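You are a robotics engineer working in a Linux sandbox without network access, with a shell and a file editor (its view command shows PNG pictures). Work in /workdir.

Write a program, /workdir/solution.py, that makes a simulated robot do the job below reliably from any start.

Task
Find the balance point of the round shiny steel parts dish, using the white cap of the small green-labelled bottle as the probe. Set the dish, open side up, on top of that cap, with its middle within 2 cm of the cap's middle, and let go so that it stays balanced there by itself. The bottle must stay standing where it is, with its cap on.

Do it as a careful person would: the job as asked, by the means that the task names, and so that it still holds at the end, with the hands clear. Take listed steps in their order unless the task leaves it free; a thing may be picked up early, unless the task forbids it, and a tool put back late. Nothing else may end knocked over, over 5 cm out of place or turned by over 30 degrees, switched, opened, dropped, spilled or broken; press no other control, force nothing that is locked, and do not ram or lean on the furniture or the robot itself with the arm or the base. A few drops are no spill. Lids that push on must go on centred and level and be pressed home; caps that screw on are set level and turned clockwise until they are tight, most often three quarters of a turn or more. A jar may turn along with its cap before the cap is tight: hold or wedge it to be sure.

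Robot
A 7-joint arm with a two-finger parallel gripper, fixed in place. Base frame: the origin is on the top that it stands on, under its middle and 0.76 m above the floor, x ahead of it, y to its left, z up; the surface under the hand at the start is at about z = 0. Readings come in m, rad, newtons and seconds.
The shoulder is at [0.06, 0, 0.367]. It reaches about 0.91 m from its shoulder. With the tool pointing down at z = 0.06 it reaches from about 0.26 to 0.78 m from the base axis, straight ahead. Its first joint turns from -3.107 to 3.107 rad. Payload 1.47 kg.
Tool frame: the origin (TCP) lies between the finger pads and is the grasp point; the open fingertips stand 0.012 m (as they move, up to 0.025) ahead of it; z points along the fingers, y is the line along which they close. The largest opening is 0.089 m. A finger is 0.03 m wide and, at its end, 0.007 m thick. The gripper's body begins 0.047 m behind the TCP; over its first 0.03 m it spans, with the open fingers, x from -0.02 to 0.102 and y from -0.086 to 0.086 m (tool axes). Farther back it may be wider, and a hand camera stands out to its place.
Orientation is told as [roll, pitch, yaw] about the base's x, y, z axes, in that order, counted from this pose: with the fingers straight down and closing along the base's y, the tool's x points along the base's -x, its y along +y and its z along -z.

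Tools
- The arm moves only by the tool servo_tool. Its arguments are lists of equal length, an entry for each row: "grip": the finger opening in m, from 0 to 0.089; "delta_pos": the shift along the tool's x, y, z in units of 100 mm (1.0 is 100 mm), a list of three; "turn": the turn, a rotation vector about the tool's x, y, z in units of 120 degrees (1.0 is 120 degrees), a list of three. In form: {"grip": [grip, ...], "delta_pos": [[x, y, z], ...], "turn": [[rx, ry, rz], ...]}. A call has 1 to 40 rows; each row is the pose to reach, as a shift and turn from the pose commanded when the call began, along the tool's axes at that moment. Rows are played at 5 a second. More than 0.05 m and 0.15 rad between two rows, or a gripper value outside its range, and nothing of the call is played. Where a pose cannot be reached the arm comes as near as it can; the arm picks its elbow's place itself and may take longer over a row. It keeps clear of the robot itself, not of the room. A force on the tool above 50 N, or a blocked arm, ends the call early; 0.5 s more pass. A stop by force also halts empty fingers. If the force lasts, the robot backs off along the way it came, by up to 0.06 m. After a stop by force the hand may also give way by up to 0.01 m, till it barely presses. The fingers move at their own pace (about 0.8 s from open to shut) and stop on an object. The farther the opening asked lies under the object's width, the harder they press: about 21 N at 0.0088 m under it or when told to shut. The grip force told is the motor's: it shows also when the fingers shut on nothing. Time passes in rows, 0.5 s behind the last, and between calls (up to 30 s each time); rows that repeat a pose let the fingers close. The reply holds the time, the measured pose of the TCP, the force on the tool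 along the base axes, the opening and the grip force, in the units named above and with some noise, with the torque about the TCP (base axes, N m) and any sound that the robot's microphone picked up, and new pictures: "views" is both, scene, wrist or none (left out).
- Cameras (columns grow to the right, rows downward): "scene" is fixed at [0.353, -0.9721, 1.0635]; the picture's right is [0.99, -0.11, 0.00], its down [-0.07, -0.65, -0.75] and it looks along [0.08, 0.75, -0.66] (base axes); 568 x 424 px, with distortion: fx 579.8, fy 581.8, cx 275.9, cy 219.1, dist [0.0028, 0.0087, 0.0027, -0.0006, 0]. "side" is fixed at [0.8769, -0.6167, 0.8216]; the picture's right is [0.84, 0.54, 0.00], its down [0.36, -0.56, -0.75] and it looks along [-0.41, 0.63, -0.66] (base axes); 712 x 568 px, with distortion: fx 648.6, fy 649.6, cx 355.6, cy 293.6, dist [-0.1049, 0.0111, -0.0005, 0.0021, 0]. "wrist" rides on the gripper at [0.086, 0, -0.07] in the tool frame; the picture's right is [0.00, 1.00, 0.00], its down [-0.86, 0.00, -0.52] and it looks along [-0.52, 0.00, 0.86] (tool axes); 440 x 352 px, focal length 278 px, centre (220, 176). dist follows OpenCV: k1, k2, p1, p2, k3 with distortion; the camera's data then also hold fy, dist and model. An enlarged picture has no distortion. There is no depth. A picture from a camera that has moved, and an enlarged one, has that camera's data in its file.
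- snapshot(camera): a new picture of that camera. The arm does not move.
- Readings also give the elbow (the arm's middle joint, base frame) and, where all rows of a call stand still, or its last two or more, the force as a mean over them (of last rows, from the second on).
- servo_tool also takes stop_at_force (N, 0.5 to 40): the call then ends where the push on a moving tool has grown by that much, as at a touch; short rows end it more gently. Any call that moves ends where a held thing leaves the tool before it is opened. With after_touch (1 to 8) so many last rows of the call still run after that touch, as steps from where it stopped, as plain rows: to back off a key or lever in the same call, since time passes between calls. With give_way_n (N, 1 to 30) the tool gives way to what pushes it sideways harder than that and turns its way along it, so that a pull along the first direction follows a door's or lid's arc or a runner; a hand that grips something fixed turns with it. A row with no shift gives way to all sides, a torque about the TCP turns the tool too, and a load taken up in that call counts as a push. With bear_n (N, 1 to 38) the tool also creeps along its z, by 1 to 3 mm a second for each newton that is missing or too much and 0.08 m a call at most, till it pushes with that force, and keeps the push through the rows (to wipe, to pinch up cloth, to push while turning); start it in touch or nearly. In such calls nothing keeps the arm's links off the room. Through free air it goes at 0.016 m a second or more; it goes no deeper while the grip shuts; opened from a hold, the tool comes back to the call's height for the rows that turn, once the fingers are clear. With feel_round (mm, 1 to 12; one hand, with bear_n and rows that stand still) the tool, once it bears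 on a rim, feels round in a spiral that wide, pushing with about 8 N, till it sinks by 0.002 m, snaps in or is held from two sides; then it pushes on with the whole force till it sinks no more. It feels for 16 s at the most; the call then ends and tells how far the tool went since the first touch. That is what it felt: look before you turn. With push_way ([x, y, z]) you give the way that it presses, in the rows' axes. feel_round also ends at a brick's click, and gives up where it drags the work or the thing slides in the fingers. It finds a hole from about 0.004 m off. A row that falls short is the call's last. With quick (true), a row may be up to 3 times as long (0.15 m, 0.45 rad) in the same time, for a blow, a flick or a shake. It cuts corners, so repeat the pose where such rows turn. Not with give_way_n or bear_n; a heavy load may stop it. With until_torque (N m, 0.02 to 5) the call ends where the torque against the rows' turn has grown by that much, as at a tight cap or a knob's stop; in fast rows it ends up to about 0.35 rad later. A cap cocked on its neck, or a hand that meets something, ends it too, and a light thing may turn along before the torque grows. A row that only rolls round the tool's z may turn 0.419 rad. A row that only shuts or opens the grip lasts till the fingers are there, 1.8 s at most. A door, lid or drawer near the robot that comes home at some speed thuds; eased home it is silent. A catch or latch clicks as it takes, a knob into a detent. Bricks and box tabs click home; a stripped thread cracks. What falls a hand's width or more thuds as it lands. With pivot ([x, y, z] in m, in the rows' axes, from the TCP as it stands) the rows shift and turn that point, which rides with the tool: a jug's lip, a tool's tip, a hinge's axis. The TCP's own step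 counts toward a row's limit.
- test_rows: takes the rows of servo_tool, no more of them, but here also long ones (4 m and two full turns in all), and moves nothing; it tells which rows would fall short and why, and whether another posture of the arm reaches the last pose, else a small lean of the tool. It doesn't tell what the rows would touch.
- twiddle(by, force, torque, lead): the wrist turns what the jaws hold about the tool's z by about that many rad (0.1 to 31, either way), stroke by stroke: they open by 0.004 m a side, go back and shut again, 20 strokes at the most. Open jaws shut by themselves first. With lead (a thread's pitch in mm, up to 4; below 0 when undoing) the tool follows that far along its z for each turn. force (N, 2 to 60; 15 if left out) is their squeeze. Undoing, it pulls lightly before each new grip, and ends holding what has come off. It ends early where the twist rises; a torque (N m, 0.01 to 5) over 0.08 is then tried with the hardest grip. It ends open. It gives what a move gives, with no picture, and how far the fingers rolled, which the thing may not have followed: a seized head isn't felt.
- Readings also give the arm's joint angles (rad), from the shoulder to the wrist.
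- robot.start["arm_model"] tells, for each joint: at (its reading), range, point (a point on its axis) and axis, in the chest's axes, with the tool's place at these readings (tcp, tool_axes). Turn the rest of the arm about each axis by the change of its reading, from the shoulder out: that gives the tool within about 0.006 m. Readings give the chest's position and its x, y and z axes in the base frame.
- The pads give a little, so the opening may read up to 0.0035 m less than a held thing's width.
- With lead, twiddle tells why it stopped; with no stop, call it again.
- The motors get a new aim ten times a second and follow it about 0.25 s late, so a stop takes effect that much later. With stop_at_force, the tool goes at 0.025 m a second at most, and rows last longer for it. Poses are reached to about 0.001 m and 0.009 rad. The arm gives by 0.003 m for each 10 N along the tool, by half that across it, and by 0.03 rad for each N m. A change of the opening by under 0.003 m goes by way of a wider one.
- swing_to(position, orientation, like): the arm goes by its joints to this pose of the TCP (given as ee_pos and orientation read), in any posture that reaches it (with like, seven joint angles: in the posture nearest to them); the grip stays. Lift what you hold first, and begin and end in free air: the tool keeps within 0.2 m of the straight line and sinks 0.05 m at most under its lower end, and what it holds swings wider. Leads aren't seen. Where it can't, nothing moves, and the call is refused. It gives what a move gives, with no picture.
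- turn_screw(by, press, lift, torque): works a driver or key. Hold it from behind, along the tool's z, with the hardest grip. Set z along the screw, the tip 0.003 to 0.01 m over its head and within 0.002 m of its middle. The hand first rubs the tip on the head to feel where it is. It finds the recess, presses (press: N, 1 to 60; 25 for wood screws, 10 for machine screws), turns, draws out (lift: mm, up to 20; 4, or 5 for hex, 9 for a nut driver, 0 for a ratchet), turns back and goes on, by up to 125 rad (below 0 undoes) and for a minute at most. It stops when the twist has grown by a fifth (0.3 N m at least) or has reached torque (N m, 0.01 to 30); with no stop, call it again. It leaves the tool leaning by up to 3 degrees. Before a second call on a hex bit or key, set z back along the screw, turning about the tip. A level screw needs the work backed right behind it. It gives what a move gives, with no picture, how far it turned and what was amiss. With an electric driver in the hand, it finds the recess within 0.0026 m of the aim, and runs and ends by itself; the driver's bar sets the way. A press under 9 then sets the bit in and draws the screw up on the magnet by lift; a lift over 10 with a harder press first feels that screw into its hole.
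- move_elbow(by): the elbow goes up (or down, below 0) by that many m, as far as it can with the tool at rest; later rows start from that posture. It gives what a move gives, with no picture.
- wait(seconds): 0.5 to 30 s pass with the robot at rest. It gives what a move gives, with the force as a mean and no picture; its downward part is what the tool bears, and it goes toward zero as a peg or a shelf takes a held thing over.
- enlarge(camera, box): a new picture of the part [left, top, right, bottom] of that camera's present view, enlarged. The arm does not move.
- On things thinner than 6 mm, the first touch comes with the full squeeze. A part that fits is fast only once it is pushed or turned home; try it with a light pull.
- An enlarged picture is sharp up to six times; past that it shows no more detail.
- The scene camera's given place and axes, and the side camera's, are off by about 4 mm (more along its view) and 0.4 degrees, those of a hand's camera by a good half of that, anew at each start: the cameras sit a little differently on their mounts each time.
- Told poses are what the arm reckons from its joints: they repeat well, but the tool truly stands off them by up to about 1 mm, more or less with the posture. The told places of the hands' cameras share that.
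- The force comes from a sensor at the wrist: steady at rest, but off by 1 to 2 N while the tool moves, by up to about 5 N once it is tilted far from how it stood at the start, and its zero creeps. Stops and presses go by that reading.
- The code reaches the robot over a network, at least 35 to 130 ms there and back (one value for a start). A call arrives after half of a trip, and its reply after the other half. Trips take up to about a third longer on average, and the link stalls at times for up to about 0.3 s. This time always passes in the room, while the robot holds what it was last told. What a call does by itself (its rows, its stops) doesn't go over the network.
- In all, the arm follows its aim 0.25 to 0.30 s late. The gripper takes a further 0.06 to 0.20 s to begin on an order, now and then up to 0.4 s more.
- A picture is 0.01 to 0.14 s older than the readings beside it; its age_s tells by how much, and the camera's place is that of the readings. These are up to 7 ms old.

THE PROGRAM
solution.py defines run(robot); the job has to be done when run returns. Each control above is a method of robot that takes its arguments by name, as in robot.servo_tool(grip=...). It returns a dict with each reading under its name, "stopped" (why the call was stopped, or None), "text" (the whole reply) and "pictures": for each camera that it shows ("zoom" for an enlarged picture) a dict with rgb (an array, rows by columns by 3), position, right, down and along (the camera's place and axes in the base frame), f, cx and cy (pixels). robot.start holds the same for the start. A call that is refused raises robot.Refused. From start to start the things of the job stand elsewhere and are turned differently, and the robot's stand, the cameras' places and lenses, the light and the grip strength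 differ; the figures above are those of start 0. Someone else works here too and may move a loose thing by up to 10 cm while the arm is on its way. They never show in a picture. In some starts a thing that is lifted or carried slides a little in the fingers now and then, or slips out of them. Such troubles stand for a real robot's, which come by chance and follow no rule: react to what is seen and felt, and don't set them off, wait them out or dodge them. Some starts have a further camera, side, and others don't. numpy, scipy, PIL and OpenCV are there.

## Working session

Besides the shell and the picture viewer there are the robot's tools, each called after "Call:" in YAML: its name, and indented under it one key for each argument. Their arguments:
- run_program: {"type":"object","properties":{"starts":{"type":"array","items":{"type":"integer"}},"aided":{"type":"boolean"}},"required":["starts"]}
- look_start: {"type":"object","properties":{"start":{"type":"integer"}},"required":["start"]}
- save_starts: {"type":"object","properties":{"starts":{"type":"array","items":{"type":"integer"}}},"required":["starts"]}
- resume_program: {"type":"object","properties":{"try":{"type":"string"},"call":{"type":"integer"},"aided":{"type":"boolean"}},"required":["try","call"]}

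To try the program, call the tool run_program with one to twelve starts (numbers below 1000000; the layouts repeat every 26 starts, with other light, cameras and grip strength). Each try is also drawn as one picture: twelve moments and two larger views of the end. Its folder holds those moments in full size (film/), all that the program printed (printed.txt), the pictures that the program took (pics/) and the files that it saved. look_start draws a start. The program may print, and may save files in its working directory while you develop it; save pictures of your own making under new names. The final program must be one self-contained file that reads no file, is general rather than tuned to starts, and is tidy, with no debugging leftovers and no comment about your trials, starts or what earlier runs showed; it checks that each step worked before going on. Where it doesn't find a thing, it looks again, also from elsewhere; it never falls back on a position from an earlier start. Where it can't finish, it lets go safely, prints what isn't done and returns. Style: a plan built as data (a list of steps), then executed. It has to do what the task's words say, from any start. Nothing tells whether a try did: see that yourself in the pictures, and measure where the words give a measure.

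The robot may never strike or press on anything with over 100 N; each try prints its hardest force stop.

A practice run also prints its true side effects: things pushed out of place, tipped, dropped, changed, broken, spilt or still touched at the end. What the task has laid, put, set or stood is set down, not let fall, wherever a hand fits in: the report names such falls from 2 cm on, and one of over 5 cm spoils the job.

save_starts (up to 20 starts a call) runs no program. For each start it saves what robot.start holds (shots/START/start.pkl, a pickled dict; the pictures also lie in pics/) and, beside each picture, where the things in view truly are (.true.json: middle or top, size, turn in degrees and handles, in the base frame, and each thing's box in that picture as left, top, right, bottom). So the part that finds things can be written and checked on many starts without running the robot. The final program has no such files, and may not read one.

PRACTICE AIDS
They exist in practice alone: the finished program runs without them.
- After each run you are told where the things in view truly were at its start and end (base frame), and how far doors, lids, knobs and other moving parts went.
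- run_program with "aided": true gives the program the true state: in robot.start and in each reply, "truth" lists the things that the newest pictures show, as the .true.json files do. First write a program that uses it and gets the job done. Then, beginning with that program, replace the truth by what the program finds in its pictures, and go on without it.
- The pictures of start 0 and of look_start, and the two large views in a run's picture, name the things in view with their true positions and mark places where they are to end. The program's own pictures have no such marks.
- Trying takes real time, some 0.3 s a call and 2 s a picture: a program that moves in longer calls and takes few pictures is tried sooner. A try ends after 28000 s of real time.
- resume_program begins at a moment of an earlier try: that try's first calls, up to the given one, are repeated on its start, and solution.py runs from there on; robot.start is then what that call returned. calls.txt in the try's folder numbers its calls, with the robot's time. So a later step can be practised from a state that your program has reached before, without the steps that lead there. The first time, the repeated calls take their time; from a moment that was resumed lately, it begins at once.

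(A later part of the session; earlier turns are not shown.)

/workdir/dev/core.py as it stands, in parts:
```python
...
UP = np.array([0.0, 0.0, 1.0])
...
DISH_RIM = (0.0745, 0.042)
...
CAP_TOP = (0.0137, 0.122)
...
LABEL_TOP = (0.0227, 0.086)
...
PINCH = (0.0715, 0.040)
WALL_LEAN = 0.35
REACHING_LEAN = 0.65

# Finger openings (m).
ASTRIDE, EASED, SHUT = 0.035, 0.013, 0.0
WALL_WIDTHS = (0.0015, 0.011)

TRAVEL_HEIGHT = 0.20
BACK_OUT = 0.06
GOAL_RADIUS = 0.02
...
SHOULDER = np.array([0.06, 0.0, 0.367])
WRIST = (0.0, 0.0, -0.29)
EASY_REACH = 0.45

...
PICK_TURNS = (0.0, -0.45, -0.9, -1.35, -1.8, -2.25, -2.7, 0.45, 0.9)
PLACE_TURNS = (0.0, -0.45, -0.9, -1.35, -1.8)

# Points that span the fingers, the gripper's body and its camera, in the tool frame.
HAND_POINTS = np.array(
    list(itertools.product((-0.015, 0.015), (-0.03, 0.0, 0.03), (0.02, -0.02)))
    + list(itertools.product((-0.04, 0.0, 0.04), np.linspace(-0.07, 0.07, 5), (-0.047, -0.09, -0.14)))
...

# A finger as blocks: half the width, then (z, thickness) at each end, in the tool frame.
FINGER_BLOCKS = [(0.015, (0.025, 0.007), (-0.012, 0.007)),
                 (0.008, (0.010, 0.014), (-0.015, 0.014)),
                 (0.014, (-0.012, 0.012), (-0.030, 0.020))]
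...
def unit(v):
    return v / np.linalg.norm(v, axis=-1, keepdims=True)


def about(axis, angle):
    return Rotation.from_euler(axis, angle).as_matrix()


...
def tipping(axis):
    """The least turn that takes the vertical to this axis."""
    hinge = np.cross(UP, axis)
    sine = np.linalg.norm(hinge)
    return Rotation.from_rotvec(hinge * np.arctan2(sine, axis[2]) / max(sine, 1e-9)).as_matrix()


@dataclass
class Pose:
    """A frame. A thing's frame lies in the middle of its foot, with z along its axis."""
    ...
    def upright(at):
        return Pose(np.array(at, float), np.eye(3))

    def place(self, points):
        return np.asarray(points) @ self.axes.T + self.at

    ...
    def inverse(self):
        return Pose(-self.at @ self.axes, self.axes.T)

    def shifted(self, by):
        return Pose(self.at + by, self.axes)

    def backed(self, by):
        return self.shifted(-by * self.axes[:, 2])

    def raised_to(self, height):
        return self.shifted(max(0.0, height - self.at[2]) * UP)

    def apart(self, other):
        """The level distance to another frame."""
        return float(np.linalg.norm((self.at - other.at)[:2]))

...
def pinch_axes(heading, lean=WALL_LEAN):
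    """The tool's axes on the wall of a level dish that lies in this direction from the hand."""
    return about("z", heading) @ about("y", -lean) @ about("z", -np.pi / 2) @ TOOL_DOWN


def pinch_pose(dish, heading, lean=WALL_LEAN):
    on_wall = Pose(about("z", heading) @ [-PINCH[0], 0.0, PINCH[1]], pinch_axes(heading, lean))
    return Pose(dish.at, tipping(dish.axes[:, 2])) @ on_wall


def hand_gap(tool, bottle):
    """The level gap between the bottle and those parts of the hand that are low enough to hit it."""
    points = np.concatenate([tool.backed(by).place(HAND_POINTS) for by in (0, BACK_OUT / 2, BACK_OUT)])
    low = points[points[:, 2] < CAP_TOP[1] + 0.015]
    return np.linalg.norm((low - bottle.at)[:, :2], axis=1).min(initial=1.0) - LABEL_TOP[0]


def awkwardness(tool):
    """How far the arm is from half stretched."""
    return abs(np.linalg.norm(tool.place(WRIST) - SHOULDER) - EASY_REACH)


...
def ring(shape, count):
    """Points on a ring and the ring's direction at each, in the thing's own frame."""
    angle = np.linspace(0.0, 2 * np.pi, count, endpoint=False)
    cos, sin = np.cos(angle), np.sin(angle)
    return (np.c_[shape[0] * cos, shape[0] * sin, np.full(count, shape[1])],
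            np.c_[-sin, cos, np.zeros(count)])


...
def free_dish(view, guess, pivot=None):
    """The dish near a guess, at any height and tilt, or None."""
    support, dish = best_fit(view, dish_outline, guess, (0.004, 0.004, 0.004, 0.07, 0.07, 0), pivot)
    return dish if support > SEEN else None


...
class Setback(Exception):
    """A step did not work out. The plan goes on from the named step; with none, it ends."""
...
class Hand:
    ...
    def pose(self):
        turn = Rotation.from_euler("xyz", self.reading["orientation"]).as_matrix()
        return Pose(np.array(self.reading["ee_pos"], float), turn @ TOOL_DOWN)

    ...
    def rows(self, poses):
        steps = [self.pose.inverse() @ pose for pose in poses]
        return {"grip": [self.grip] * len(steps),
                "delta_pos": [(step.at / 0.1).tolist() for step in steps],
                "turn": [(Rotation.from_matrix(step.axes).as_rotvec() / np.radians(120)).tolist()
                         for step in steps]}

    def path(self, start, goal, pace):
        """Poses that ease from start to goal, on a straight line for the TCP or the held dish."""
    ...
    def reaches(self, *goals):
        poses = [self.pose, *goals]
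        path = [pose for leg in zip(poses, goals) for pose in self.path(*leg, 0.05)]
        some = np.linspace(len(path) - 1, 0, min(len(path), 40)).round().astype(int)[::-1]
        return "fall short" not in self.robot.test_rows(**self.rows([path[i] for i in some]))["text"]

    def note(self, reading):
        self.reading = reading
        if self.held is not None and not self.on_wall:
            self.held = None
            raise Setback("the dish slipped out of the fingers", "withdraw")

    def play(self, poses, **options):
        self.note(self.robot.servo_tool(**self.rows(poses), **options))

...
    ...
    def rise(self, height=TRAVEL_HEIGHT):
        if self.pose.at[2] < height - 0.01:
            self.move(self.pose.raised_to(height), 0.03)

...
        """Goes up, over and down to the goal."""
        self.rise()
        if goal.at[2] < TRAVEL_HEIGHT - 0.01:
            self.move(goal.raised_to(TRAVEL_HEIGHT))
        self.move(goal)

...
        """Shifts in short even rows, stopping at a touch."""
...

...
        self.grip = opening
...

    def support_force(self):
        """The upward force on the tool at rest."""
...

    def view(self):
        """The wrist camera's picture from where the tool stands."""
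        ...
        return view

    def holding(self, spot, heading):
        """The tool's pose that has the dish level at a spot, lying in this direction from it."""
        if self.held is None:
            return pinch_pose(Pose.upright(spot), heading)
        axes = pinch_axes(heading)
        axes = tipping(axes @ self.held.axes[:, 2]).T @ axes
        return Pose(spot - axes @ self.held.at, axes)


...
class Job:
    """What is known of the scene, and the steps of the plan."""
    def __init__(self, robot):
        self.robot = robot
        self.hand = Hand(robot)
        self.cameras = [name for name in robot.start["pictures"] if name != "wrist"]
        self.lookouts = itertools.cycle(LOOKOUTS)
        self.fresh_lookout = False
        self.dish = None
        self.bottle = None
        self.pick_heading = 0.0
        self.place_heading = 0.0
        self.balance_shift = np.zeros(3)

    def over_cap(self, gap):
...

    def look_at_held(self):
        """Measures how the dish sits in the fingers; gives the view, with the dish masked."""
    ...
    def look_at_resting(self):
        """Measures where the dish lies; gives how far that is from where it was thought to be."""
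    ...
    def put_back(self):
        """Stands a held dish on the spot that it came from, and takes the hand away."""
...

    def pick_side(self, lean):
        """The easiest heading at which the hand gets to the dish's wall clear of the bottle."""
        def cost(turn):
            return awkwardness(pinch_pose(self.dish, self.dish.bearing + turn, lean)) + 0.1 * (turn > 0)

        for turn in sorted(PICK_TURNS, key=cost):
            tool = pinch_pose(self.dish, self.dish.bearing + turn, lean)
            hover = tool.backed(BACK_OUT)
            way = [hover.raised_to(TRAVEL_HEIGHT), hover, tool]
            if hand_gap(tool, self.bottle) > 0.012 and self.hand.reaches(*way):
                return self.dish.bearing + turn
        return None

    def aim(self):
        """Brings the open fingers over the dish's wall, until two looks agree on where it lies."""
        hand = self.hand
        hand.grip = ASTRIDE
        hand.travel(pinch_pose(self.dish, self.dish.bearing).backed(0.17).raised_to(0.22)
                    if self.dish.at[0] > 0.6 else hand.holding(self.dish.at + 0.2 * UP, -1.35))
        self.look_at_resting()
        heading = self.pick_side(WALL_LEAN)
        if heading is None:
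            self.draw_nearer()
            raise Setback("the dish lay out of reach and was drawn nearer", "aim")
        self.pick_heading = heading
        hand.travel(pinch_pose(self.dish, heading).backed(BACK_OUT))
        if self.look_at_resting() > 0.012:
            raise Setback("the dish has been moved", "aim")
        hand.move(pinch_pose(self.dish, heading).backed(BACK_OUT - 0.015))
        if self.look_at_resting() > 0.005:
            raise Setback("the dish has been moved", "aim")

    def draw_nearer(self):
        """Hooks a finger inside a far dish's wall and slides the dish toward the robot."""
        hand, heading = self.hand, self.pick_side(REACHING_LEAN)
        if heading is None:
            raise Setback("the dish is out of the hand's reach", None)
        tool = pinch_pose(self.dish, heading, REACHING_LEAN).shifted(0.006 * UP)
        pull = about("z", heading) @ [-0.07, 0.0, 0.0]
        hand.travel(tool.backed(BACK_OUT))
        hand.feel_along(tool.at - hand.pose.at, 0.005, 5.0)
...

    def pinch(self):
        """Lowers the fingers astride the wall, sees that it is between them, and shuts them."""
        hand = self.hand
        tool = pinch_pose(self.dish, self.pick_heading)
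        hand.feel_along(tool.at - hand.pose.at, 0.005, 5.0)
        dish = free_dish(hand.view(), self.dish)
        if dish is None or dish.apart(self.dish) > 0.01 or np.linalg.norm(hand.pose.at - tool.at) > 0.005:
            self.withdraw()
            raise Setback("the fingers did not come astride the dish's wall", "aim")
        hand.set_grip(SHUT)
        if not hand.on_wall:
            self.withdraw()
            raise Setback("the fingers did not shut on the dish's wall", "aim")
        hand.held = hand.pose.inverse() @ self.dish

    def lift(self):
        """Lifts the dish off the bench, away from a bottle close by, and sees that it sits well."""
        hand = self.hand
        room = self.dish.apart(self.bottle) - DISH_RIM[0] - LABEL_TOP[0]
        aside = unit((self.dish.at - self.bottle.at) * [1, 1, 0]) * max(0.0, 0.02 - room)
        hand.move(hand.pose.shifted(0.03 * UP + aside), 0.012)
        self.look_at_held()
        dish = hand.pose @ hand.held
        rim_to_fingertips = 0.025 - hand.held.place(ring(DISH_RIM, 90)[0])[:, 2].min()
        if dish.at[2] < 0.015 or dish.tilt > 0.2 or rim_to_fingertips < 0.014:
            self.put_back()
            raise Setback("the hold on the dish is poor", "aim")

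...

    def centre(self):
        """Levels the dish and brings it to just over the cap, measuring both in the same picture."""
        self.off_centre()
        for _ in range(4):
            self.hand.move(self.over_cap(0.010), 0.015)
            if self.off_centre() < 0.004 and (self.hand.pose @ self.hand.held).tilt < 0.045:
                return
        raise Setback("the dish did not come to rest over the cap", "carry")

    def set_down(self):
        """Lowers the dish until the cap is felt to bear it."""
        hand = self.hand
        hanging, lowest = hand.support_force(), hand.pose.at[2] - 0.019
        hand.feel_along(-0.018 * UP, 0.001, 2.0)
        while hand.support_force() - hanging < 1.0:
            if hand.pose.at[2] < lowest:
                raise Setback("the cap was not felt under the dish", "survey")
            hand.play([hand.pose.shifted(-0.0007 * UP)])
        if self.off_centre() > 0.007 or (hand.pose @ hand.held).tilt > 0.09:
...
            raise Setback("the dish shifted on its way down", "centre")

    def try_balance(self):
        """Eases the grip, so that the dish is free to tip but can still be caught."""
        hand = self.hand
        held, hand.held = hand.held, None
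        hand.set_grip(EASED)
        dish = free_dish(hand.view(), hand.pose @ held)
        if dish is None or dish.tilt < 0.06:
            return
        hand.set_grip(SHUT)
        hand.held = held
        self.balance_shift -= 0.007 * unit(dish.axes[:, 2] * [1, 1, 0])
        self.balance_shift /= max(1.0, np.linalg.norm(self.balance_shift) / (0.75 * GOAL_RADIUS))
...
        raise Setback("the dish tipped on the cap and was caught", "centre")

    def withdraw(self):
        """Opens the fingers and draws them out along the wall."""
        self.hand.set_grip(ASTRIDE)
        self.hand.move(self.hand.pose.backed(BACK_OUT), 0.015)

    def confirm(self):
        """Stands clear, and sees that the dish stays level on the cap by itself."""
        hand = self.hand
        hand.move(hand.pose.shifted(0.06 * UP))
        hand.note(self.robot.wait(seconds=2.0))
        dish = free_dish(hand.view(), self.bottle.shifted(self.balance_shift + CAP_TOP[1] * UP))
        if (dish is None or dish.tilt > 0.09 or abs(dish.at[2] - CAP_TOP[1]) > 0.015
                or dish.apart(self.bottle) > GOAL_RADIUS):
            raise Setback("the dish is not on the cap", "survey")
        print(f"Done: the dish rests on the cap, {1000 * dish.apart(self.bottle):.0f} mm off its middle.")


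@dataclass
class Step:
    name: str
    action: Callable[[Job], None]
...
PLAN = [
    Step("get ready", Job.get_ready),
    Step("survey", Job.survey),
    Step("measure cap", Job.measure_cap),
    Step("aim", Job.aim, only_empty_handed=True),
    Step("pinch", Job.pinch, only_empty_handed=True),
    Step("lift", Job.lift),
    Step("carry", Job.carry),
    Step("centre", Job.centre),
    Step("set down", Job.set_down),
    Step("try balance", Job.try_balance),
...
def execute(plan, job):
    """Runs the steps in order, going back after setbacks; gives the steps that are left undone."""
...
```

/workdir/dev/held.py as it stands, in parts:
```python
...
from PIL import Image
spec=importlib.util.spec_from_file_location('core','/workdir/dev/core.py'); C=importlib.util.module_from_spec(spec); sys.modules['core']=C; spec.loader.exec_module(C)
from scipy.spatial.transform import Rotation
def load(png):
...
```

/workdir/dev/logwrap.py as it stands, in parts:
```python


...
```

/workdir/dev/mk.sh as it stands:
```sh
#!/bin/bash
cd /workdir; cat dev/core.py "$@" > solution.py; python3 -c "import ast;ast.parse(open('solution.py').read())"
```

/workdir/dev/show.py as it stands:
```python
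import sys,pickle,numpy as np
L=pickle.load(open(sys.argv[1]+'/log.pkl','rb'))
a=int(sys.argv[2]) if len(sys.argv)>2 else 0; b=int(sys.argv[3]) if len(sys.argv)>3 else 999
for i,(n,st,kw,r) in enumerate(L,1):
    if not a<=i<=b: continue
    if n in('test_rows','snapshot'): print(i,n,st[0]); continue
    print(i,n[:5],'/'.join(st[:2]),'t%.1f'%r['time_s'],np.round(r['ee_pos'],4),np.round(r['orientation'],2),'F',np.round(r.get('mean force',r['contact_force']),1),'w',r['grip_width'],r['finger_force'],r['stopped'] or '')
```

```bash
cd /workdir && python3 - <<'EOF'
s=open('dev/core.py').read()
def rep(a,b,n=1):
    global s
    assert s.count(a)==n,(a,s.count(a))
    s=s.replace(a,b)
def between(a,b,new):
    global s
    i=s.index(a); j=s.index(b,i); s=s[:i]+new+s[j:]
between("    def pick_side(self, lean):","    def pinch(self):",'''    def pick_side(self, lean):
        """The easiest heading at which the hand gets to the dish's wall well clear of the bottle."""
        options = []
        for turn in PICK_TURNS:
            tool = pinch_pose(self.dish, self.dish.bearing + turn, lean)
            gap = hand_gap(tool, self.bottle)
            if gap > 0.018:
                cost = awkwardness(tool) + 0.1 * (turn > 0) + 5 * max(0.0, 0.045 - gap)
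                options.append((cost, turn, tool))
        for _, turn, tool in sorted(options):
            hover = tool.backed(BACK_OUT)
            if self.hand.reaches(hover.raised_to(TRAVEL_HEIGHT), hover, tool):
                return self.dish.bearing + turn
        return None

    def hover(self, heading, lean):
        """Brings the open fingers over the dish's wall, and sees that it lies where they aim."""
        self.hand.grip = ASTRIDE
        self.hand.travel(pinch_pose(self.dish, heading, lean).backed(BACK_OUT))
        if self.look_at_resting() > 0.012:
            raise Setback("the dish has been moved", "aim")
        self.hand.move(pinch_pose(self.dish, heading, lean).backed(BACK_OUT - 0.015))
        if self.look_at_resting() > 0.005:
            raise Setback("the dish has been moved", "aim")

    def draw_nearer(self):
        """Hooks a finger inside a far dish's wall and slides the dish toward the robot."""
        hand, heading = self.hand, self.pick_side(REACHING_LEAN)
        if heading is None:
            raise Setback("the dish is out of the hand's reach", None)
        self.hover(heading, REACHING_LEAN)
        tool = pinch_pose(self.dish, heading, REACHING_LEAN).shifted(0.006 * UP)
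        pull = about("z", heading) @ [-0.08, 0.0, 0.0]
        hand.feel_along(tool.at - hand.pose.at, 0.005, 5.0)
        hand.feel_along(pull, 0.005, 10.0)
        hand.move(hand.pose.shifted(-0.15 * pull).backed(BACK_OUT), 0.015)
        self.dish = self.dish.shifted(0.85 * pull)
        self.look_at_resting()

    def aim(self):
        """Picks the side on which the dish will be pinched, and hovers there."""
        self.hand.rise()
        heading = self.pick_side(WALL_LEAN)
        if heading is None:
            self.draw_nearer()
            raise Setback("the dish lay out of reach and was drawn nearer", "aim")
        self.pick_heading = heading
        self.hover(heading, WALL_LEAN)

''')
between("    def lift(self):","    def centre(self):",'''    def check_hold(self):
        """Puts the dish back unless it hangs clear of the bench, level and deep in the fingers."""
        hand = self.hand
        self.look_at_held()
        dish = hand.pose @ hand.held
        pinched_depth = FINGERTIPS - hand.held.place(ring(DISH_RIM, 90)[0])[:, 2].min()
        if dish.at[2] < 0.012 or dish.tilt > 0.2 or pinched_depth < 0.012:
            self.put_back()
            raise Setback("the hold on the dish is poor", "aim")

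    def lift(self):
        """Lifts the dish off the bench, away from a bottle close by."""
        room = self.dish.apart(self.bottle) - DISH_RIM[0] - LABEL_TOP[0]
        aside = unit((self.dish.at - self.bottle.at) * [1, 1, 0]) * max(0.0, 0.02 - room)
        self.hand.move(self.hand.pose.shifted(0.03 * UP + aside), 0.012)
        self.check_hold()

    def carry(self):
        """Takes the dish up, and over to the bottle."""
        self.hand.rise()
        self.check_hold()
        self.hand.move(self.over_cap(0.038))

''')
rep('''        hanging, lowest = hand.support_force(), hand.pose.at[2] - 0.019
        hand.feel_along(-0.018 * UP, 0.001, 2.0)
        while hand.support_force() - hanging < 1.0:
            if hand.pose.at[2] < lowest:
                raise Setback("the cap was not felt under the dish", "survey")
            hand.play([hand.pose.shifted(-0.0007 * UP)])
''','''        hanging = hand.support_force()
        hand.feel_along(-0.022 * UP, 0.001, 2.0)
        for _ in range(6):
            if hand.support_force() - hanging > 1.0:
                break
            hand.play([hand.pose.shifted(-0.0007 * UP)])
        else:
            raise Setback("the cap was not felt under the dish", "survey")
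''')
between("    def confirm(self):","@dataclass\nclass Step:",'''    def confirm(self):
        """Stands clear, and sees from one of two heights that the dish stays level on the cap."""
        hand, expected = self.hand, self.bottle.shifted(self.balance_shift + CAP_TOP[1] * UP)
        for _ in range(2):
            hand.move(hand.pose.shifted(0.05 * UP))
            hand.note(self.robot.wait(seconds=1.5))
            dish = free_dish(hand.view(), expected)
            if (dish and dish.tilt < 0.09 and abs(dish.at[2] - CAP_TOP[1]) < 0.015
                    and dish.apart(self.bottle) < GOAL_RADIUS):
                print(f"Done: the dish rests on the cap, {1000 * dish.apart(self.bottle):.0f} mm off its middle.")
                return
        raise Setback("the dish is not on the cap", "survey")


''')
rep('''    Step("lift", Job.lift),''','''    Step("lift", Job.lift, only_empty_handed=False),''')
rep('''    Step("lift", Job.lift, only_empty_handed=False),''','''    Step("lift", Job.lift),''')
rep('''# A finger as blocks: half the width, then (z, thickness) at each end, in the tool frame.
FINGER_BLOCKS = [(0.015, (0.025, 0.007), (-0.012, 0.007)),''','''# A finger as blocks: half the width, then (z, thickness) at each end, in the tool frame.
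FINGERTIPS = 0.025
FINGER_BLOCKS = [(0.015, (FINGERTIPS, 0.007), (-0.012, 0.007)),''')
open('dev/core.py','w').write(s)
EOF
sed -n 395,560p dev/core.py | grep -n "def \|look" | head -50; awk 'length>104{print FILENAME": "FNR": "length}' dev/core.py
```

```text
1:    def pose(self):
6:    def on_wall(self):
9:    def rows(self, poses):
16:    def path(self, start, goal, pace):
29:    def reaches(self, *goals):
35:    def note(self, reading):
41:    def play(self, poses, **options):
44:    def move(self, goal, pace=0.035):
54:    def rise(self, height=TRAVEL_HEIGHT):
58:    def travel(self, goal):
65:    def feel_along(self, shift, pitch, force):
70:    def set_grip(self, opening):
74:    def support_force(self):
79:    def view(self):
85:    def holding(self, spot, heading):
99:    def __init__(self, robot):
103:        self.lookouts = itertools.cycle(LOOKOUTS)
104:        self.fresh_lookout = False
111:    def over_cap(self, gap):
115:    def look_at_held(self):
125:    def look_at_resting(self):
137:    def off_centre(self):
139:        bottle = standing_bottle(self.look_at_held(), self.bottle)
145:    def put_back(self):
159:    def get_ready(self):
160:        """Frees the hand and swings the arm, elbow up and wrist mid-range, to a lookout."""
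165:        lookout = Pose.upright(next(self.lookouts))
166:        self.hand.note(self.robot.swing_to(position=lookout.at.tolist(), orientation=turn,
dev/core.py: 462: 106
dev/core.py: 659: 106
dev/core.py: 744: 114
```

```bash
cd /workdir && cat > dev/exp2.py <<'EOF'


class _Stop(Exception):
    pass
def _stop(job):
    raise _Stop
def run(robot):
    plan = [Step(s.name, _stop) if s.name == "set down" else s for s in PLAN]
    job = Job(robot)
    def go(job, plan):
        try:
            print('  undone', execute(plan, job))
        except _Stop:
            print('  ok t=%.0f dish %s tilt %.2f pick %.2f place %.2f' % (job.hand.reading['time_s'], np.round(job.dish.at, 3), job.dish.tilt, job.pick_heading, job.place_heading))
    go(job, plan)
    b = job.bottle.at.copy()
    job.hand.rise()
    keep = job.dish
    for lean in (WALL_LEAN, REACHING_LEAN):
        for x in np.arange(0.90, 1.1, 0.01):
            job.dish = Pose.upright([x, 0.0, 0.0])
            tool = pinch_pose(job.dish, 0.0, lean); hover = tool.backed(BACK_OUT)
            if not job.hand.reaches(hover.raised_to(TRAVEL_HEIGHT), hover, tool):
                print('lean', lean, 'fails at', round(x, 2), 'without the high hover:', job.hand.reaches(tool)); break
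    job.dish = keep
    spots = [b + [0.107, 0, 0], b + [-0.107, 0, 0], b + [0, 0.107, 0], np.array([0.30, 0.09, 0]), np.array([b[0] + 0.14, -0.115, 0])]
    for spot in spots:
        print('scenario', np.round(spot, 3))
        if job.hand.held is None: break
        job.hand.rise()
        job.dish = Pose.upright(spot)
        job.pick_heading = job.pick_side(WALL_LEAN)
        if job.pick_heading is None:
            print('  cannot place'); continue
        try:
            job.put_back()
        except Setback as e:
            print('  placing:', e)
        hand = job.hand; job = Job(robot); job.hand = hand
        go(job, plan)
    print('moved bottle')
    job.hand.rise()
    job.bottle = job.bottle.shifted(np.array([0.07, 0.06, 0]))
    print(execute([Step(s.name, lambda j: None) if i < 0 else s for i, s in enumerate(PLAN[6:] + PLAN[:6] + PLAN[6:])][:6] + [Step('end', _stop)], job) if False else '')
    try:
        job.carry(); job.centre(); print('  followed')
    except Setback as e:
        print('  ', e, e.resume)
    print(execute(PLAN[1:], job))
EOF
dev/mk.sh dev/exp2.py dev/logwrap.py
```

```text
(no output)
```

Call:
run_program:
  starts: [67]

```text
start 67: the program ran to its end; ended at 385 s after 278 calls; force stops 0; side effects: none; picture: runs/010_start67/film.png
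truly, at the start (base frame, m): steel parts dish middle [0.85, 0.015, 0.021], turned 0.0 degrees; lid middle [0.471, -0.033, 0.114], turned -51.0 degrees; lid middle [0.6, -0.29, 0.21], turned 10.0 degrees; water bottle middle [0.6, -0.29, 0.107], turned 10.0 degrees; screen heating plate middle [0.4, -0.405, 0.038], turned 0.0 degrees; dock switch middle [0.402, -0.281, 0.023], turned to -12.0 degrees (shut -12.0, open 12.0); screen heating plate cord middle [0.468, -0.266, 0.012]; battery charging dock middle [0.335, -0.28, 0.01], turned 0.0 degrees; battery charging dock cord middle [0.331, -0.227, 0.016]; heater dial middle [0.415, -0.484, 0.034], turned to 0.0 degrees (shut 0.0, open 216.0); screen heating plate plug middle [0.47, -0.172, 0.012], turned 0.0 degrees; heater switch middle [0.482, -0.479, 0.033], turned to -12.0 degrees (shut -12.0, open 12.0); battery charging dock plug middle [0.33, -0.172, 0.012], turned 0.0 degrees; flux cleaner bottle middle [0.471, -0.033, 0.059], turned -51.0 degrees; glue curing box middle [0.12, -0.375, 0.043], turned 0.0 degrees; laminator lid middle [0.698, -0.514, 0.101], turned to -0.0 degrees (shut 0.0, open 100.0)
truly, at the end (base frame, m): steel parts dish middle [0.472, -0.033, 0.142], turned -96.0 degrees; flux cleaner bottle middle [0.471, -0.033, 0.059], turned -51.0 degrees; screen heating plate plug middle [0.47, -0.172, 0.012], turned 0.0 degrees; battery charging dock plug middle [0.33, -0.172, 0.012], turned 0.0 degrees; lid middle [0.6, -0.29, 0.21], turned 10.0 degrees; battery charging dock cord middle [0.331, -0.227, 0.016]; screen heating plate cord middle [0.468, -0.266, 0.012]; water bottle middle [0.6, -0.29, 0.107], turned 10.0 degrees; dock switch middle [0.402, -0.281, 0.023], turned to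 -12.0 degrees (shut -12.0, open 12.0); battery charging dock middle [0.335, -0.28, 0.01], turned 0.0 degrees
truly, parts that move: dock switch turns from -12 (shut) to 12 (open) degrees: -12 at the start, -12 to -12 on the way, -12 at the end; heater dial turns from 0 (shut) to 216 (open) degrees: 0 at the start, 0 to 0 on the way, 0 at the end; heater switch turns from -12 (shut) to 12 (open) degrees: -12 at the start, -12 to -12 on the way, -12 at the end; laminator lid turns from 0 (shut) to 100 (open) degrees: -0 at the start, -0 to -0 on the way, -0 at the end; spray pump slides from 0 (shut) to 6 (open) mm: -0 at the start, -0 to -0 on the way, -0 at the end
  ok t=37 dish [0.849 0.019 0.   ] tilt 0.00 pick 0.02 place -1.86
lean 0.35 fails at 0.93 without the high hover: False
lean 0.65 fails at 0.97 without the high hover: False
scenario [ 0.581 -0.034  0.   ]
  ok t=88 dish [ 0.58  -0.035  0.   ] tilt 0.00 pick -1.41 place -1.86
scenario [ 0.367 -0.034  0.   ]
  ok t=137 dish [ 0.368 -0.035  0.   ] tilt 0.00 pick -1.43 place -1.86
scenario [0.474 0.073 0.   ]
lift: the hold on the dish is poor
aim: the dish has been moved
  ok t=215 dish [0.473 0.088 0.   ] tilt 0.00 pick -1.17 place -1.86
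scenario [0.3  0.09 0.  ]
  ok t=266 dish [0.299 0.088 0.   ] tilt 0.00 pick -2.39 place -1.86
scenario [ 0.614 -0.115  0.   ]
carry: the dish slipped out of the fingers
confirm: the dish is not on the cap
  ok t=352 dish [ 0.614 -0.082  0.   ] tilt 0.00 pick -1.03 place -1.86
moved bottle

   the bottle is not under the dish survey
Done: the dish rests on the cap, 1 mm off its middle.
[]
```

```bash
cd /workdir && sed -i 's/REACHING_LEAN).shifted(0.006 \* UP)/REACHING_LEAN).shifted(0.003 * UP)/' dev/core.py && cat > dev/exp3.py <<'EOF'


class _Stop(Exception):
    pass
def _stop(job):
    raise _Stop
def run(robot):
    job = Job(robot)
    def upto(name, first=0):
        plan = [Step(s.name, _stop) if s.name == name else s for s in PLAN]
        try:
            names = [s.name for s in plan]
            execute([Step('jump', lambda j: (_ for _ in ()).throw(Setback('go', names[first])))] + plan, job)
        except _Stop:
            return True
    upto('carry')
    # push the dish out to the edge of the reach
    job.dish = Pose.upright([0.915, 0.0, 0]); job.pick_heading = 0.0
    job.hand.rise(); job.put_back()
    job.look_at_resting(); job.hover(0.0, REACHING_LEAN)
    tool = pinch_pose(job.dish, 0.0, REACHING_LEAN).shifted(0.003 * UP)
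    job.hand.feel_along(tool.at - job.hand.pose.at, 0.005, 5.0)
    job.hand.feel_along(np.array([0.045, 0, 0]), 0.005, 10.0)
    job.hand.move(job.hand.pose.shifted(np.array([-0.008, 0, 0])).backed(BACK_OUT), 0.015)
    job.dish = job.dish.shifted(np.array([0.04, 0, 0])); job.look_at_resting(); print('pushed to', np.round(job.dish.at, 3))
    upto('centre', 3); print('picked at', np.round(job.dish.at, 3))
    for k, (a, m) in enumerate([(0, 0.017), (np.pi, 0.017), (np.pi / 2, 0.017), (-np.pi / 2, 0.017), (0.8, 0.022), (3.9, 0.022)]):
        job.balance_shift = about('z', job.place_heading + a) @ [m, 0, 0]
        print('shift', a, np.round(job.balance_shift * 1000))
        held = job.hand.held
        if not upto('withdraw', 7): break
        dish = free_dish(job.hand.view(), job.hand.pose @ held)
        print('   ->', np.round(job.balance_shift * 1000), 'dish off', np.round((dish.at - job.bottle.at) * 1000), 'tilt %.3f' % dish.tilt)
        if k < 5:
            job.hand.set_grip(SHUT); job.hand.held = held
            job.hand.move(job.hand.pose.shifted(0.02 * UP), 0.01)
    upto('none', 10)
EOF
dev/mk.sh dev/exp3.py dev/logwrap.py
```

```text
(no output)
```

Call:
run_program:
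  starts: [47]

```text
start 47: the program ran to its end; ended at 361 s after 278 calls; force stops 0; side effects: none; picture: runs/011_start47/film.png
truly, at the start (base frame, m): steel parts dish middle [0.75, 0.015, 0.021], turned 0.0 degrees; lid middle [0.418, 0.07, 0.114], turned 94.0 degrees; lid middle [0.5, -0.29, 0.21], turned 10.0 degrees; water bottle middle [0.5, -0.29, 0.107], turned 10.0 degrees; dock switch middle [0.302, -0.281, 0.023], turned to -12.0 degrees (shut -12.0, open 12.0); screen heating plate plug middle [0.37, -0.172, 0.012], turned 0.0 degrees; screen heating plate cord middle [0.368, -0.266, 0.012]; battery charging dock cord middle [0.231, -0.227, 0.016]; screen heating plate middle [0.3, -0.405, 0.038], turned 0.0 degrees; battery charging dock plug middle [0.23, -0.172, 0.012], turned 0.0 degrees; battery charging dock middle [0.235, -0.28, 0.01], turned 0.0 degrees; heater dial middle [0.315, -0.484, 0.034], turned to 0.0 degrees (shut 0.0, open 216.0); screw tub middle [0.619, -0.289, 0.016], turned 0.0 degrees; flux cleaner bottle middle [0.418, 0.07, 0.059], turned 94.0 degrees; glue curing box plug middle [0.04, -0.172, 0.012], turned 0.0 degrees; glue curing box cord middle [0.039, -0.25, 0.013]
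truly, at the end (base frame, m): steel parts dish middle [0.416, 0.076, 0.142], turned -90.0 degrees; lid middle [0.419, 0.069, 0.114], turned 95.0 degrees; flux cleaner bottle middle [0.419, 0.069, 0.059], turned 95.0 degrees; screen heating plate plug middle [0.37, -0.172, 0.012], turned 0.0 degrees
truly, parts that move: dock switch turns from -12 (shut) to 12 (open) degrees: -12 at the start, -12 to -12 on the way, -12 at the end; heater dial turns from 0 (shut) to 216 (open) degrees: 0 at the start, 0 to 0 on the way, 0 at the end; spray pump slides from 0 (shut) to 6 (open) mm: -0 at the start, -0 to -0 on the way, -0 at the end
jump: go
pushed to [ 0.951 -0.001  0.   ]
jump: go
aim: the dish lay out of reach and was drawn nearer
picked at [ 0.912 -0.001  0.   ]
shift 0 [ -1. -17.   0.]
jump: go
try balance: the dish tipped on the cap and was caught
   -> [ -1. -10.   0.] dish off [  1. -10. 122.] tilt 0.032
shift 3.141592653589793 [ 1. 17.  0.]
jump: go
try balance: the dish tipped on the cap and was caught
   -> [ 0. 10.  0.] dish off [ -0.   9. 121.] tilt 0.010
shift 1.5707963267948966 [17. -1.  0.]
jump: go
try balance: the dish tipped on the cap and was caught
   -> [10. -2.  0.] dish off [ 10.   0. 122.] tilt 0.011
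shift -1.5707963267948966 [-17.   1.   0.]
jump: go
try balance: the dish tipped on the cap and was caught
centre: the dish does not sit in the fingers as it should
   -> [-10.  -1.   0.] dish off [ -9.   1. 122.] tilt 0.020
shift 0.8 [ 15. -16.   0.]
jump: go
try balance: the dish tipped on the cap and was caught
   -> [  6. -14.   0.] dish off [  5. -15. 122.] tilt 0.046
shift 3.9 [-14.  17.   0.]
jump: go
try balance: the dish tipped on the cap and was caught
try balance: the dish tipped on the cap and was caught
   -> [-3.  8.  0.] dish off [ -2.   8. 122.] tilt 0.002
jump: go
Done: the dish rests on the cap, 8 mm off its middle.
```

```bash
cd /workdir && python3 dev/show.py runs/011_start47 | grep -E "draw_nearer" | cut -c1-190;  python3 dev/show.py runs/008_start41 | grep -E "draw_nearer" | cut -c1-190; python3 - <<'EOF'
import pickle
L=pickle.load(open('/workdir/runs/011_start47/log.pkl','rb'))
for i,(n,st,kw,r) in enumerate(L,1):
    if 'draw_nearer' in st and 'ee_pos' in r: print(i,st,r['ee_pos'],r['contact_force'],r['stopped'])
EOF
```

```text
48 servo aim/draw_nearer t63.8 [ 8.439e-01 -3.000e-04  2.005e-01] [ 0.65  0.   -1.57] F [ 0.  -0.2 -0.1] w 0.0348 0.1 
49 servo aim/draw_nearer t65.5 [0.8431 0.     0.0876] [ 0.65  0.   -1.57] F [ 0.1 -0.2 -0.3] w 0.0348 0.0 
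51 servo aim/draw_nearer t66.8 [ 0.8521 -0.0012  0.0754] [ 0.65  0.   -1.57] F [-0.2 -0.6 -0.2] w 0.0348 0.0 
53 servo aim/draw_nearer t69.5 [ 8.798e-01 -4.000e-04  4.330e-02] [ 0.65  0.   -1.56] F [ 0.   0.  -0.1] w 0.0348 0.0 
54 servo aim/draw_nearer t73.4 [ 7.997e-01 -7.000e-04  4.260e-02] [ 0.65  0.   -1.57] F [-0.1 -0.6 -0.1] w 0.0348 0.1 
55 servo aim/draw_nearer t75.3 [ 7.758e-01 -1.000e-04  9.120e-02] [ 0.65  0.   -1.57] F [-0.3 -0.1  0. ] w 0.0348 0.1 
43 servo aim/draw_nearer t68.0 [ 0.8233 -0.0341  0.1997] [ 0.65 -0.01 -1.61] F [0.5 0.4 0.7] w 0.0348 0.0 
44 servo aim/draw_nearer t69.9 [ 0.823  -0.0348  0.094 ] [ 0.65  0.   -1.61] F [0.4 0.5 0.4] w 0.0348 0.1 
45 servo aim/draw_nearer t73.2 [ 0.859  -0.0361  0.0466] [ 0.65  0.   -1.61] F [0.2 0.4 0.9] w 0.0348 0.1 
46 servo aim/draw_nearer t76.8 [ 0.7892 -0.0332  0.0466] [ 0.65  0.   -1.61] F [0.5 0.5 0.7] w 0.0348 0.1 
47 servo aim/draw_nearer t78.9 [ 0.7664 -0.0325  0.0939] [ 0.65  0.   -1.61] F [0.4 0.4 0.7] w 0.0348 0.1 
48 ['aim', 'draw_nearer', 'hover', 'travel', 'move', 'play'] [0.8439, -0.0003, 0.2005] [0.0, -0.2, -0.1] None
49 ['aim', 'draw_nearer', 'hover', 'travel', 'move', 'play'] [0.8431, 0.0, 0.0876] [0.1, -0.2, -0.3] None
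51 ['aim', 'draw_nearer', 'hover', 'move', 'play'] [0.8521, -0.0012, 0.0754] [-0.2, -0.6, -0.2] None
53 ['aim', 'draw_nearer', 'feel_along', 'play'] [0.8798, -0.0004, 0.0433] [0.0, 0.0, -0.1] None
54 ['aim', 'draw_nearer', 'feel_along', 'play'] [0.7997, -0.0007, 0.0426] [-0.1, -0.6, -0.1] None
55 ['aim', 'draw_nearer', 'move', 'play'] [0.7758, -0.0001, 0.0912] [-0.3, -0.1, 0.0] None
```

```bash
cd /workdir && python3 - <<'EOF'
s=open('dev/core.py').read()
def rep(a,b,n=1):
    global s
    assert s.count(a)==n,(a,s.count(a))
    s=s.replace(a,b)
def between(a,b,new):
    global s
    i=s.index(a); j=s.index(b,i); s=s[:i]+new+s[j:]
between("    def draw_nearer(self):","    def aim(self):",'''    def draw_nearer(self):
        """Hooks a finger inside a far dish's wall, and slides the dish in as the hand straightens."""
        hand, heading = self.hand, self.pick_side(REACHING_LEAN)
        if heading is None:
            raise Setback("the dish is out of the hand's reach", None)
        self.hover(heading, REACHING_LEAN)
        hooked = pinch_pose(self.dish, heading, REACHING_LEAN).shifted(0.003 * UP)
        hand.feel_along(hooked.at - hand.pose.at, 0.005, 5.0)
        inward = about("z", heading) @ [-1.0, 0.0, 0.0]
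        drawn = pinch_pose(self.dish.shifted(0.075 * inward), heading, lean=0.2)
        hand.play(hand.path(hand.pose, drawn, 0.005), stop_at_force=10.0)
        hand.move(hand.pose.shifted(-0.012 * inward), 0.006)
        self.withdraw()
        self.dish = self.dish.shifted(0.06 * inward)
        self.look_at_resting()

''')
between("    def try_balance(self):","    def withdraw(self):",'''    def try_balance(self):
        """Eases the grip by stages, so that the dish is free to tip but can still be caught."""
        hand = self.hand
        held, hand.held = hand.held, None
        for opening in EASED:
            hand.set_grip(opening)
            dish = free_dish(hand.view(), hand.pose @ held)
            if dish is None or dish.tilt > 0.06:
                break
        else:
            return
        hand.held = held
        hand.set_grip(SHUT)
        if dish:
            self.balance_shift -= 0.008 * unit(dish.axes[:, 2] * [1, 1, 0])
            self.balance_shift /= max(1.0, np.linalg.norm(self.balance_shift) / (0.75 * GOAL_RADIUS))
        hand.move(hand.pose.shifted(0.012 * UP), 0.006)
        raise Setback("the dish tipped on the cap and was caught", "centre")

''')
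rep("ASTRIDE, EASED, SHUT = 0.035, 0.013, 0.0\n","ASTRIDE, EASED, SHUT = 0.035, (0.013, 0.020), 0.0\n")
open('dev/core.py','w').write(s)
EOF
cat > dev/exp4.py <<'EOF'


def run(robot):
    job = Job(robot); hand = job.hand
    job.bottle = Pose.upright([0.418, 0.07, 0]); job.dish = Pose.upright([0.951, 0, 0])
    play = hand.play
    def slow(poses, **o):
        if o.get('stop_at_force') == 10.0:
            for i in range(0, len(poses), 4):
                play(poses[i:i + 4], views='wrist', **o)
                t = [x for x in hand.reading['truth'] if x['name'] == 'steel parts dish'][0]
                print(hand.reading['ee_pos'], hand.reading['contact_force'], t['centre'], t['tilt'], hand.reading['stopped'] or '')
        else:
            play(poses, **o)
    hand.play = slow
    job.draw_nearer(); print(job.dish.at)
EOF
dev/mk.sh dev/exp4.py
```

```text
(no output)
```

Call:
resume_program:
  try: "011_start47"
  call: 48
  aided: true

```text
start 47: the program ran to its end; ended at 84 s after 17 calls; force stops 0; side effects: none; picture: runs/012_start47/film.png
truly, at the start (base frame, m): steel parts dish middle [0.75, 0.015, 0.021], turned 0.0 degrees; lid middle [0.418, 0.07, 0.114], turned 94.0 degrees; lid middle [0.5, -0.29, 0.21], turned 10.0 degrees; water bottle middle [0.5, -0.29, 0.107], turned 10.0 degrees; dock switch middle [0.302, -0.281, 0.023], turned to -12.0 degrees (shut -12.0, open 12.0); screen heating plate plug middle [0.37, -0.172, 0.012], turned 0.0 degrees; screen heating plate cord middle [0.368, -0.266, 0.012]; battery charging dock cord middle [0.231, -0.227, 0.016]; screen heating plate middle [0.3, -0.405, 0.038], turned 0.0 degrees; battery charging dock plug middle [0.23, -0.172, 0.012], turned 0.0 degrees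; battery charging dock middle [0.235, -0.28, 0.01], turned 0.0 degrees; heater dial middle [0.315, -0.484, 0.034], turned to 0.0 degrees (shut 0.0, open 216.0); screw tub middle [0.619, -0.289, 0.016], turned 0.0 degrees; flux cleaner bottle middle [0.418, 0.07, 0.059], turned 94.0 degrees; glue curing box plug middle [0.04, -0.172, 0.012], turned 0.0 degrees; glue curing box cord middle [0.039, -0.25, 0.013]
truly, at the end (base frame, m): steel parts dish middle [0.899, -0.002, 0.021], turned 1.0 degrees; lid middle [0.418, 0.07, 0.114], turned 94.0 degrees; vacuum laminator plug middle [0.695, -0.175, 0.012], turned 0.0 degrees; phone charger middle [0.833, -0.215, 0.054], turned 0.0 degrees; socket block middle [0.833, -0.214, 0.016], turned 0.0 degrees; socket block lead middle [0.768, -0.213, 0.005]; charging plug middle [0.895, -0.201, 0.003], turned 95.0 degrees; alcohol spray bottle middle [0.773, -0.315, 0.075], turned 0.0 degrees; spray pump middle [0.773, -0.315, 0.164], slid to -0.0 (shut 0.0, open 0.006); vacuum laminator cord middle [0.683, -0.289, 0.01]; film pouch middle [1.035, -0.24, 0.002], turned -12.0 degrees; screw tub middle [0.619, -0.289, 0.016], turned 0.0 degrees; black wire middle [0.809, -0.342, 0.003]; charging cable middle [0.89, -0.341, 0.03]; flux cleaner bottle middle [0.418, 0.07, 0.059], turned 94.0 degrees; blue phone middle [0.997, -0.351, 0.015], turned 0.0 degrees
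truly, parts that move: dock switch turns from -12 (shut) to 12 (open) degrees: -12 at the start, -12 to -12 on the way, -12 at the end; heater dial turns from 0 (shut) to 216 (open) degrees: 0 at the start, 0 to 0 on the way, 0 at the end; spray pump slides from 0 (shut) to 6 (open) mm: -0 at the start, -0 to -0 on the way, -0 at the end
[0.8738, -0.0011, 0.0433] [-0.4, 0.1, -0.2] [0.952, -0.001, 0.021] 0 
[0.8598, -0.0001, 0.0441] [1.6, -0.4, 1.8] [0.951, -0.001, 0.021] 0 
[0.8393, -0.0006, 0.041] [2.5, 0.3, 1.2] [0.932, -0.001, 0.03] 14 
[0.8218, -0.0006, 0.0411] [1.2, 0.0, 2.4] [0.913, -0.001, 0.034] 20 
[0.8083, -0.0001, 0.0402] [2.2, 0.3, 1.9] [0.899, -0.002, 0.039] 29 
[0.8051, -0.0011, 0.041] [2.2, 0.5, 3.6] [0.896, -0.002, 0.039] 29 
[ 0.89842578 -0.00114003  0.        ]
```

```bash
cd /workdir && python3 - <<'EOF'
s=open('dev/core.py').read()
def rep(a,b,n=1):
    global s
    assert s.count(a)==n,(a,s.count(a))
    s=s.replace(a,b)
def between(a,b,new):
    global s
    i=s.index(a); j=s.index(b,i); s=s[:i]+new+s[j:]
rep('''WALL_LEAN = 0.35
REACHING_LEAN = 0.65
''','''WALL_LEAN = 0.35
''')
rep('''PLACE_TURNS = (0.0, -0.45, -0.9, -1.35, -1.8)
''','''PLACE_TURNS = (0.0, -0.45, -0.9, -1.35, -1.8)

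# A hand that leans more than the wall reaches farther, and tilts the dish as it shuts.
PICK_LEANS = (WALL_LEAN, 0.5, 0.65, 0.8)
''')
between("    def pick_side(self, lean):","    def check_hold(self):",'''    def pick_side(self):
        """The easiest heading and lean at which the hand gets to the dish, well clear of the bottle."""
        options = []
        for lean, turn in itertools.product(PICK_LEANS, PICK_TURNS):
            heading = self.dish.bearing + turn
            tool = pinch_pose(self.dish, heading, lean)
            gap = hand_gap(tool, self.bottle)
            if gap > 0.018 and stretch(tool) < FULL_STRETCH:
                cost = awkwardness(tool) + 0.1 * (turn > 0) + 5 * max(0.0, 0.045 - gap) + 3 * lean
                options.append((cost, heading, lean))
        for _, heading, lean in sorted(options):
            tool = pinch_pose(self.dish, heading, lean)
            if self.hand.reaches(tool.backed(BACK_OUT).raised_to(TRAVEL_HEIGHT), tool.backed(BACK_OUT), tool):
                return heading, lean
        raise Setback("the dish is out of the hand's reach", "get ready")

    def on_wall(self):
        return pinch_pose(self.dish, self.pick_heading, self.pick_lean)

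    def aim(self):
        """Brings the open fingers over the dish's wall, and sees that it lies where they aim."""
        hand = self.hand
        hand.grip = ASTRIDE
        hand.rise()
        self.pick_heading, self.pick_lean = self.pick_side()
        hand.travel(self.on_wall().backed(BACK_OUT))
        if self.look_at_resting() > 0.012:
            raise Setback("the dish has been moved", "aim")
        hand.move(self.on_wall().backed(BACK_OUT - 0.015))
        if self.look_at_resting() > 0.005:
            raise Setback("the dish has been moved", "aim")

    def pinch(self):
        """Lowers the fingers astride the wall, sees that it is between them, and shuts them."""
        hand, tool = self.hand, self.on_wall()
        hand.feel_along(tool.at - hand.pose.at, 0.005, 5.0)
        dish = free_dish(hand.view(), self.dish)
        if dish is None or dish.apart(self.dish) > 0.01 or np.linalg.norm(hand.pose.at - tool.at) > 0.005:
            self.withdraw()
            raise Setback("the fingers did not come astride the dish's wall", "aim")
        hand.set_grip(SHUT)
        if not hand.pinching:
            self.withdraw()
            raise Setback("the fingers did not shut on the dish's wall", "aim")
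        hand.held = PINCHED_DISH

''')
between("    def lift(self):","    def carry(self):",'''    def lift(self):
        """Lifts the dish level off the bench: inward if it lay far out, and away from a near bottle."""
        inward = about("z", self.pick_heading) @ [0.17 * (WALL_LEAN - self.pick_lean), 0.0, 0.0]
        room = self.dish.apart(self.bottle) - DISH_RIM[0] - LABEL_TOP[0]
        aside = unit((self.dish.at - self.bottle.at) * [1, 1, 0]) * max(0.0, 0.02 - room)
        self.dish = self.dish.shifted(inward + aside)
        self.hand.move(self.hand.holding(self.dish.at + 0.03 * UP, self.pick_heading), 0.012)
        self.check_hold()

''')
rep('''    Step("lift", Job.lift),''','''    Step("lift", Job.lift, only_empty_handed=True),''')
rep('''    def on_wall(self):
        return WALL_WIDTHS''','''    def pinching(self):
        return WALL_WIDTHS''')
rep("not self.on_wall:","not self.pinching:")
rep('''        if self.held is None:
            return pinch_pose(Pose.upright(spot), heading)
        axes = pinch_axes(heading)
        axes = tipping(axes @ self.held.axes[:, 2]).T @ axes
        return Pose(spot - axes @ self.held.at, axes)
''','''        held, axes = self.held or PINCHED_DISH, pinch_axes(heading)
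        axes = tipping(axes @ held.axes[:, 2]).T @ axes
        return Pose(spot - axes @ held.at, axes)
''')
rep('''def hand_gap(tool, bottle):''','''# How the dish is expected to sit in the tool frame, until it has been measured there.
PINCHED_DISH = pinch_pose(Pose.upright([0.0, 0.0, 0.0]), 0.0).inverse()


def hand_gap(tool, bottle):''')
rep('''def awkwardness(tool):
    """How far the arm is from half stretched."""
    return abs(np.linalg.norm(tool.place(WRIST) - SHOULDER) - EASY_REACH)
''','''def stretch(tool):
    """The distance from the shoulder to the wrist."""
    return np.linalg.norm(tool.place(WRIST) - SHOULDER)


def awkwardness(tool):
    return abs(stretch(tool) - EASY_STRETCH)
''')
rep("EASY_REACH = 0.45","EASY_STRETCH, FULL_STRETCH = 0.45, 0.72")
rep('''        self.pick_heading = 0.0
''','''        self.pick_heading = 0.0
        self.pick_lean = WALL_LEAN
''')
open('dev/core.py','w').write(s)
EOF
python3 - <<'EOF'
import sys; sys.path.insert(0,'/workdir/dev')
from held import *
for lean,x in ((0.35,0.92),(0.35,0.93),(0.65,0.96),(0.65,0.97),(0.8,0.98),(0.8,0.99)):
    t=C.pinch_pose(C.Pose.upright([x,0,0]),0,lean); print(lean,x,round(C.stretch(t),3),round(C.stretch(t.backed(0.06).raised_to(0.2)),3))
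EOF
```

```text
0.35 0.92 0.691 0.677
0.35 0.93 0.701 0.687
0.65 0.96 0.66 0.62
0.65 0.97 0.67 0.63
0.8 0.98 0.653 0.598
0.8 0.99 0.662 0.608
```

```bash
cd /workdir && python3 - <<'EOF'
s=open('dev/core.py').read()
def rep(a,b,n=1):
    global s
    assert s.count(a)==n,(a,s.count(a))
    s=s.replace(a,b)
rep('''            raise Setback("the fingers did not shut on the dish's wall", "aim")
        hand.held = PINCHED_DISH
''','''            raise Setback("the fingers did not shut on the dish's wall", "aim")
''')
rep('''        self.dish = self.dish.shifted(inward + aside)
''','''        self.dish, self.hand.held = self.dish.shifted(inward + aside), PINCHED_DISH
''')
open('dev/core.py','w').write(s)
EOF
cat > dev/exp4.py <<'EOF'


def run(robot):
    global PICK_LEANS
    job = Job(robot); hand = job.hand
    job.bottle = Pose.upright([0.418, 0.07, 0]); job.dish = Pose.upright([0.951, 0, 0])
    def rep(tag):
        r = robot.servo_tool(**hand.rows([hand.pose]), views='wrist')
        t = [x for x in r['truth'] if x['name'] == 'steel parts dish'][0]
        print(tag, r['ee_pos'], r['contact_force'], r['grip_width'], t['centre'], t['tilt'], np.round(hand.held.at * 1000) if hand.held else '')
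    for leans in ((0.8,), (0.65,), PICK_LEANS):
        PICK_LEANS = leans
        try:
            job.aim(); print('lean', job.pick_lean, job.pick_heading)
            job.pinch(); rep('pinch')
            job.lift(); rep('lift')
        except Setback as e:
            print(e); rep('fail')
        job.put_back(); rep('back')
EOF
dev/mk.sh dev/exp4.py
```

```text
(no output)
```

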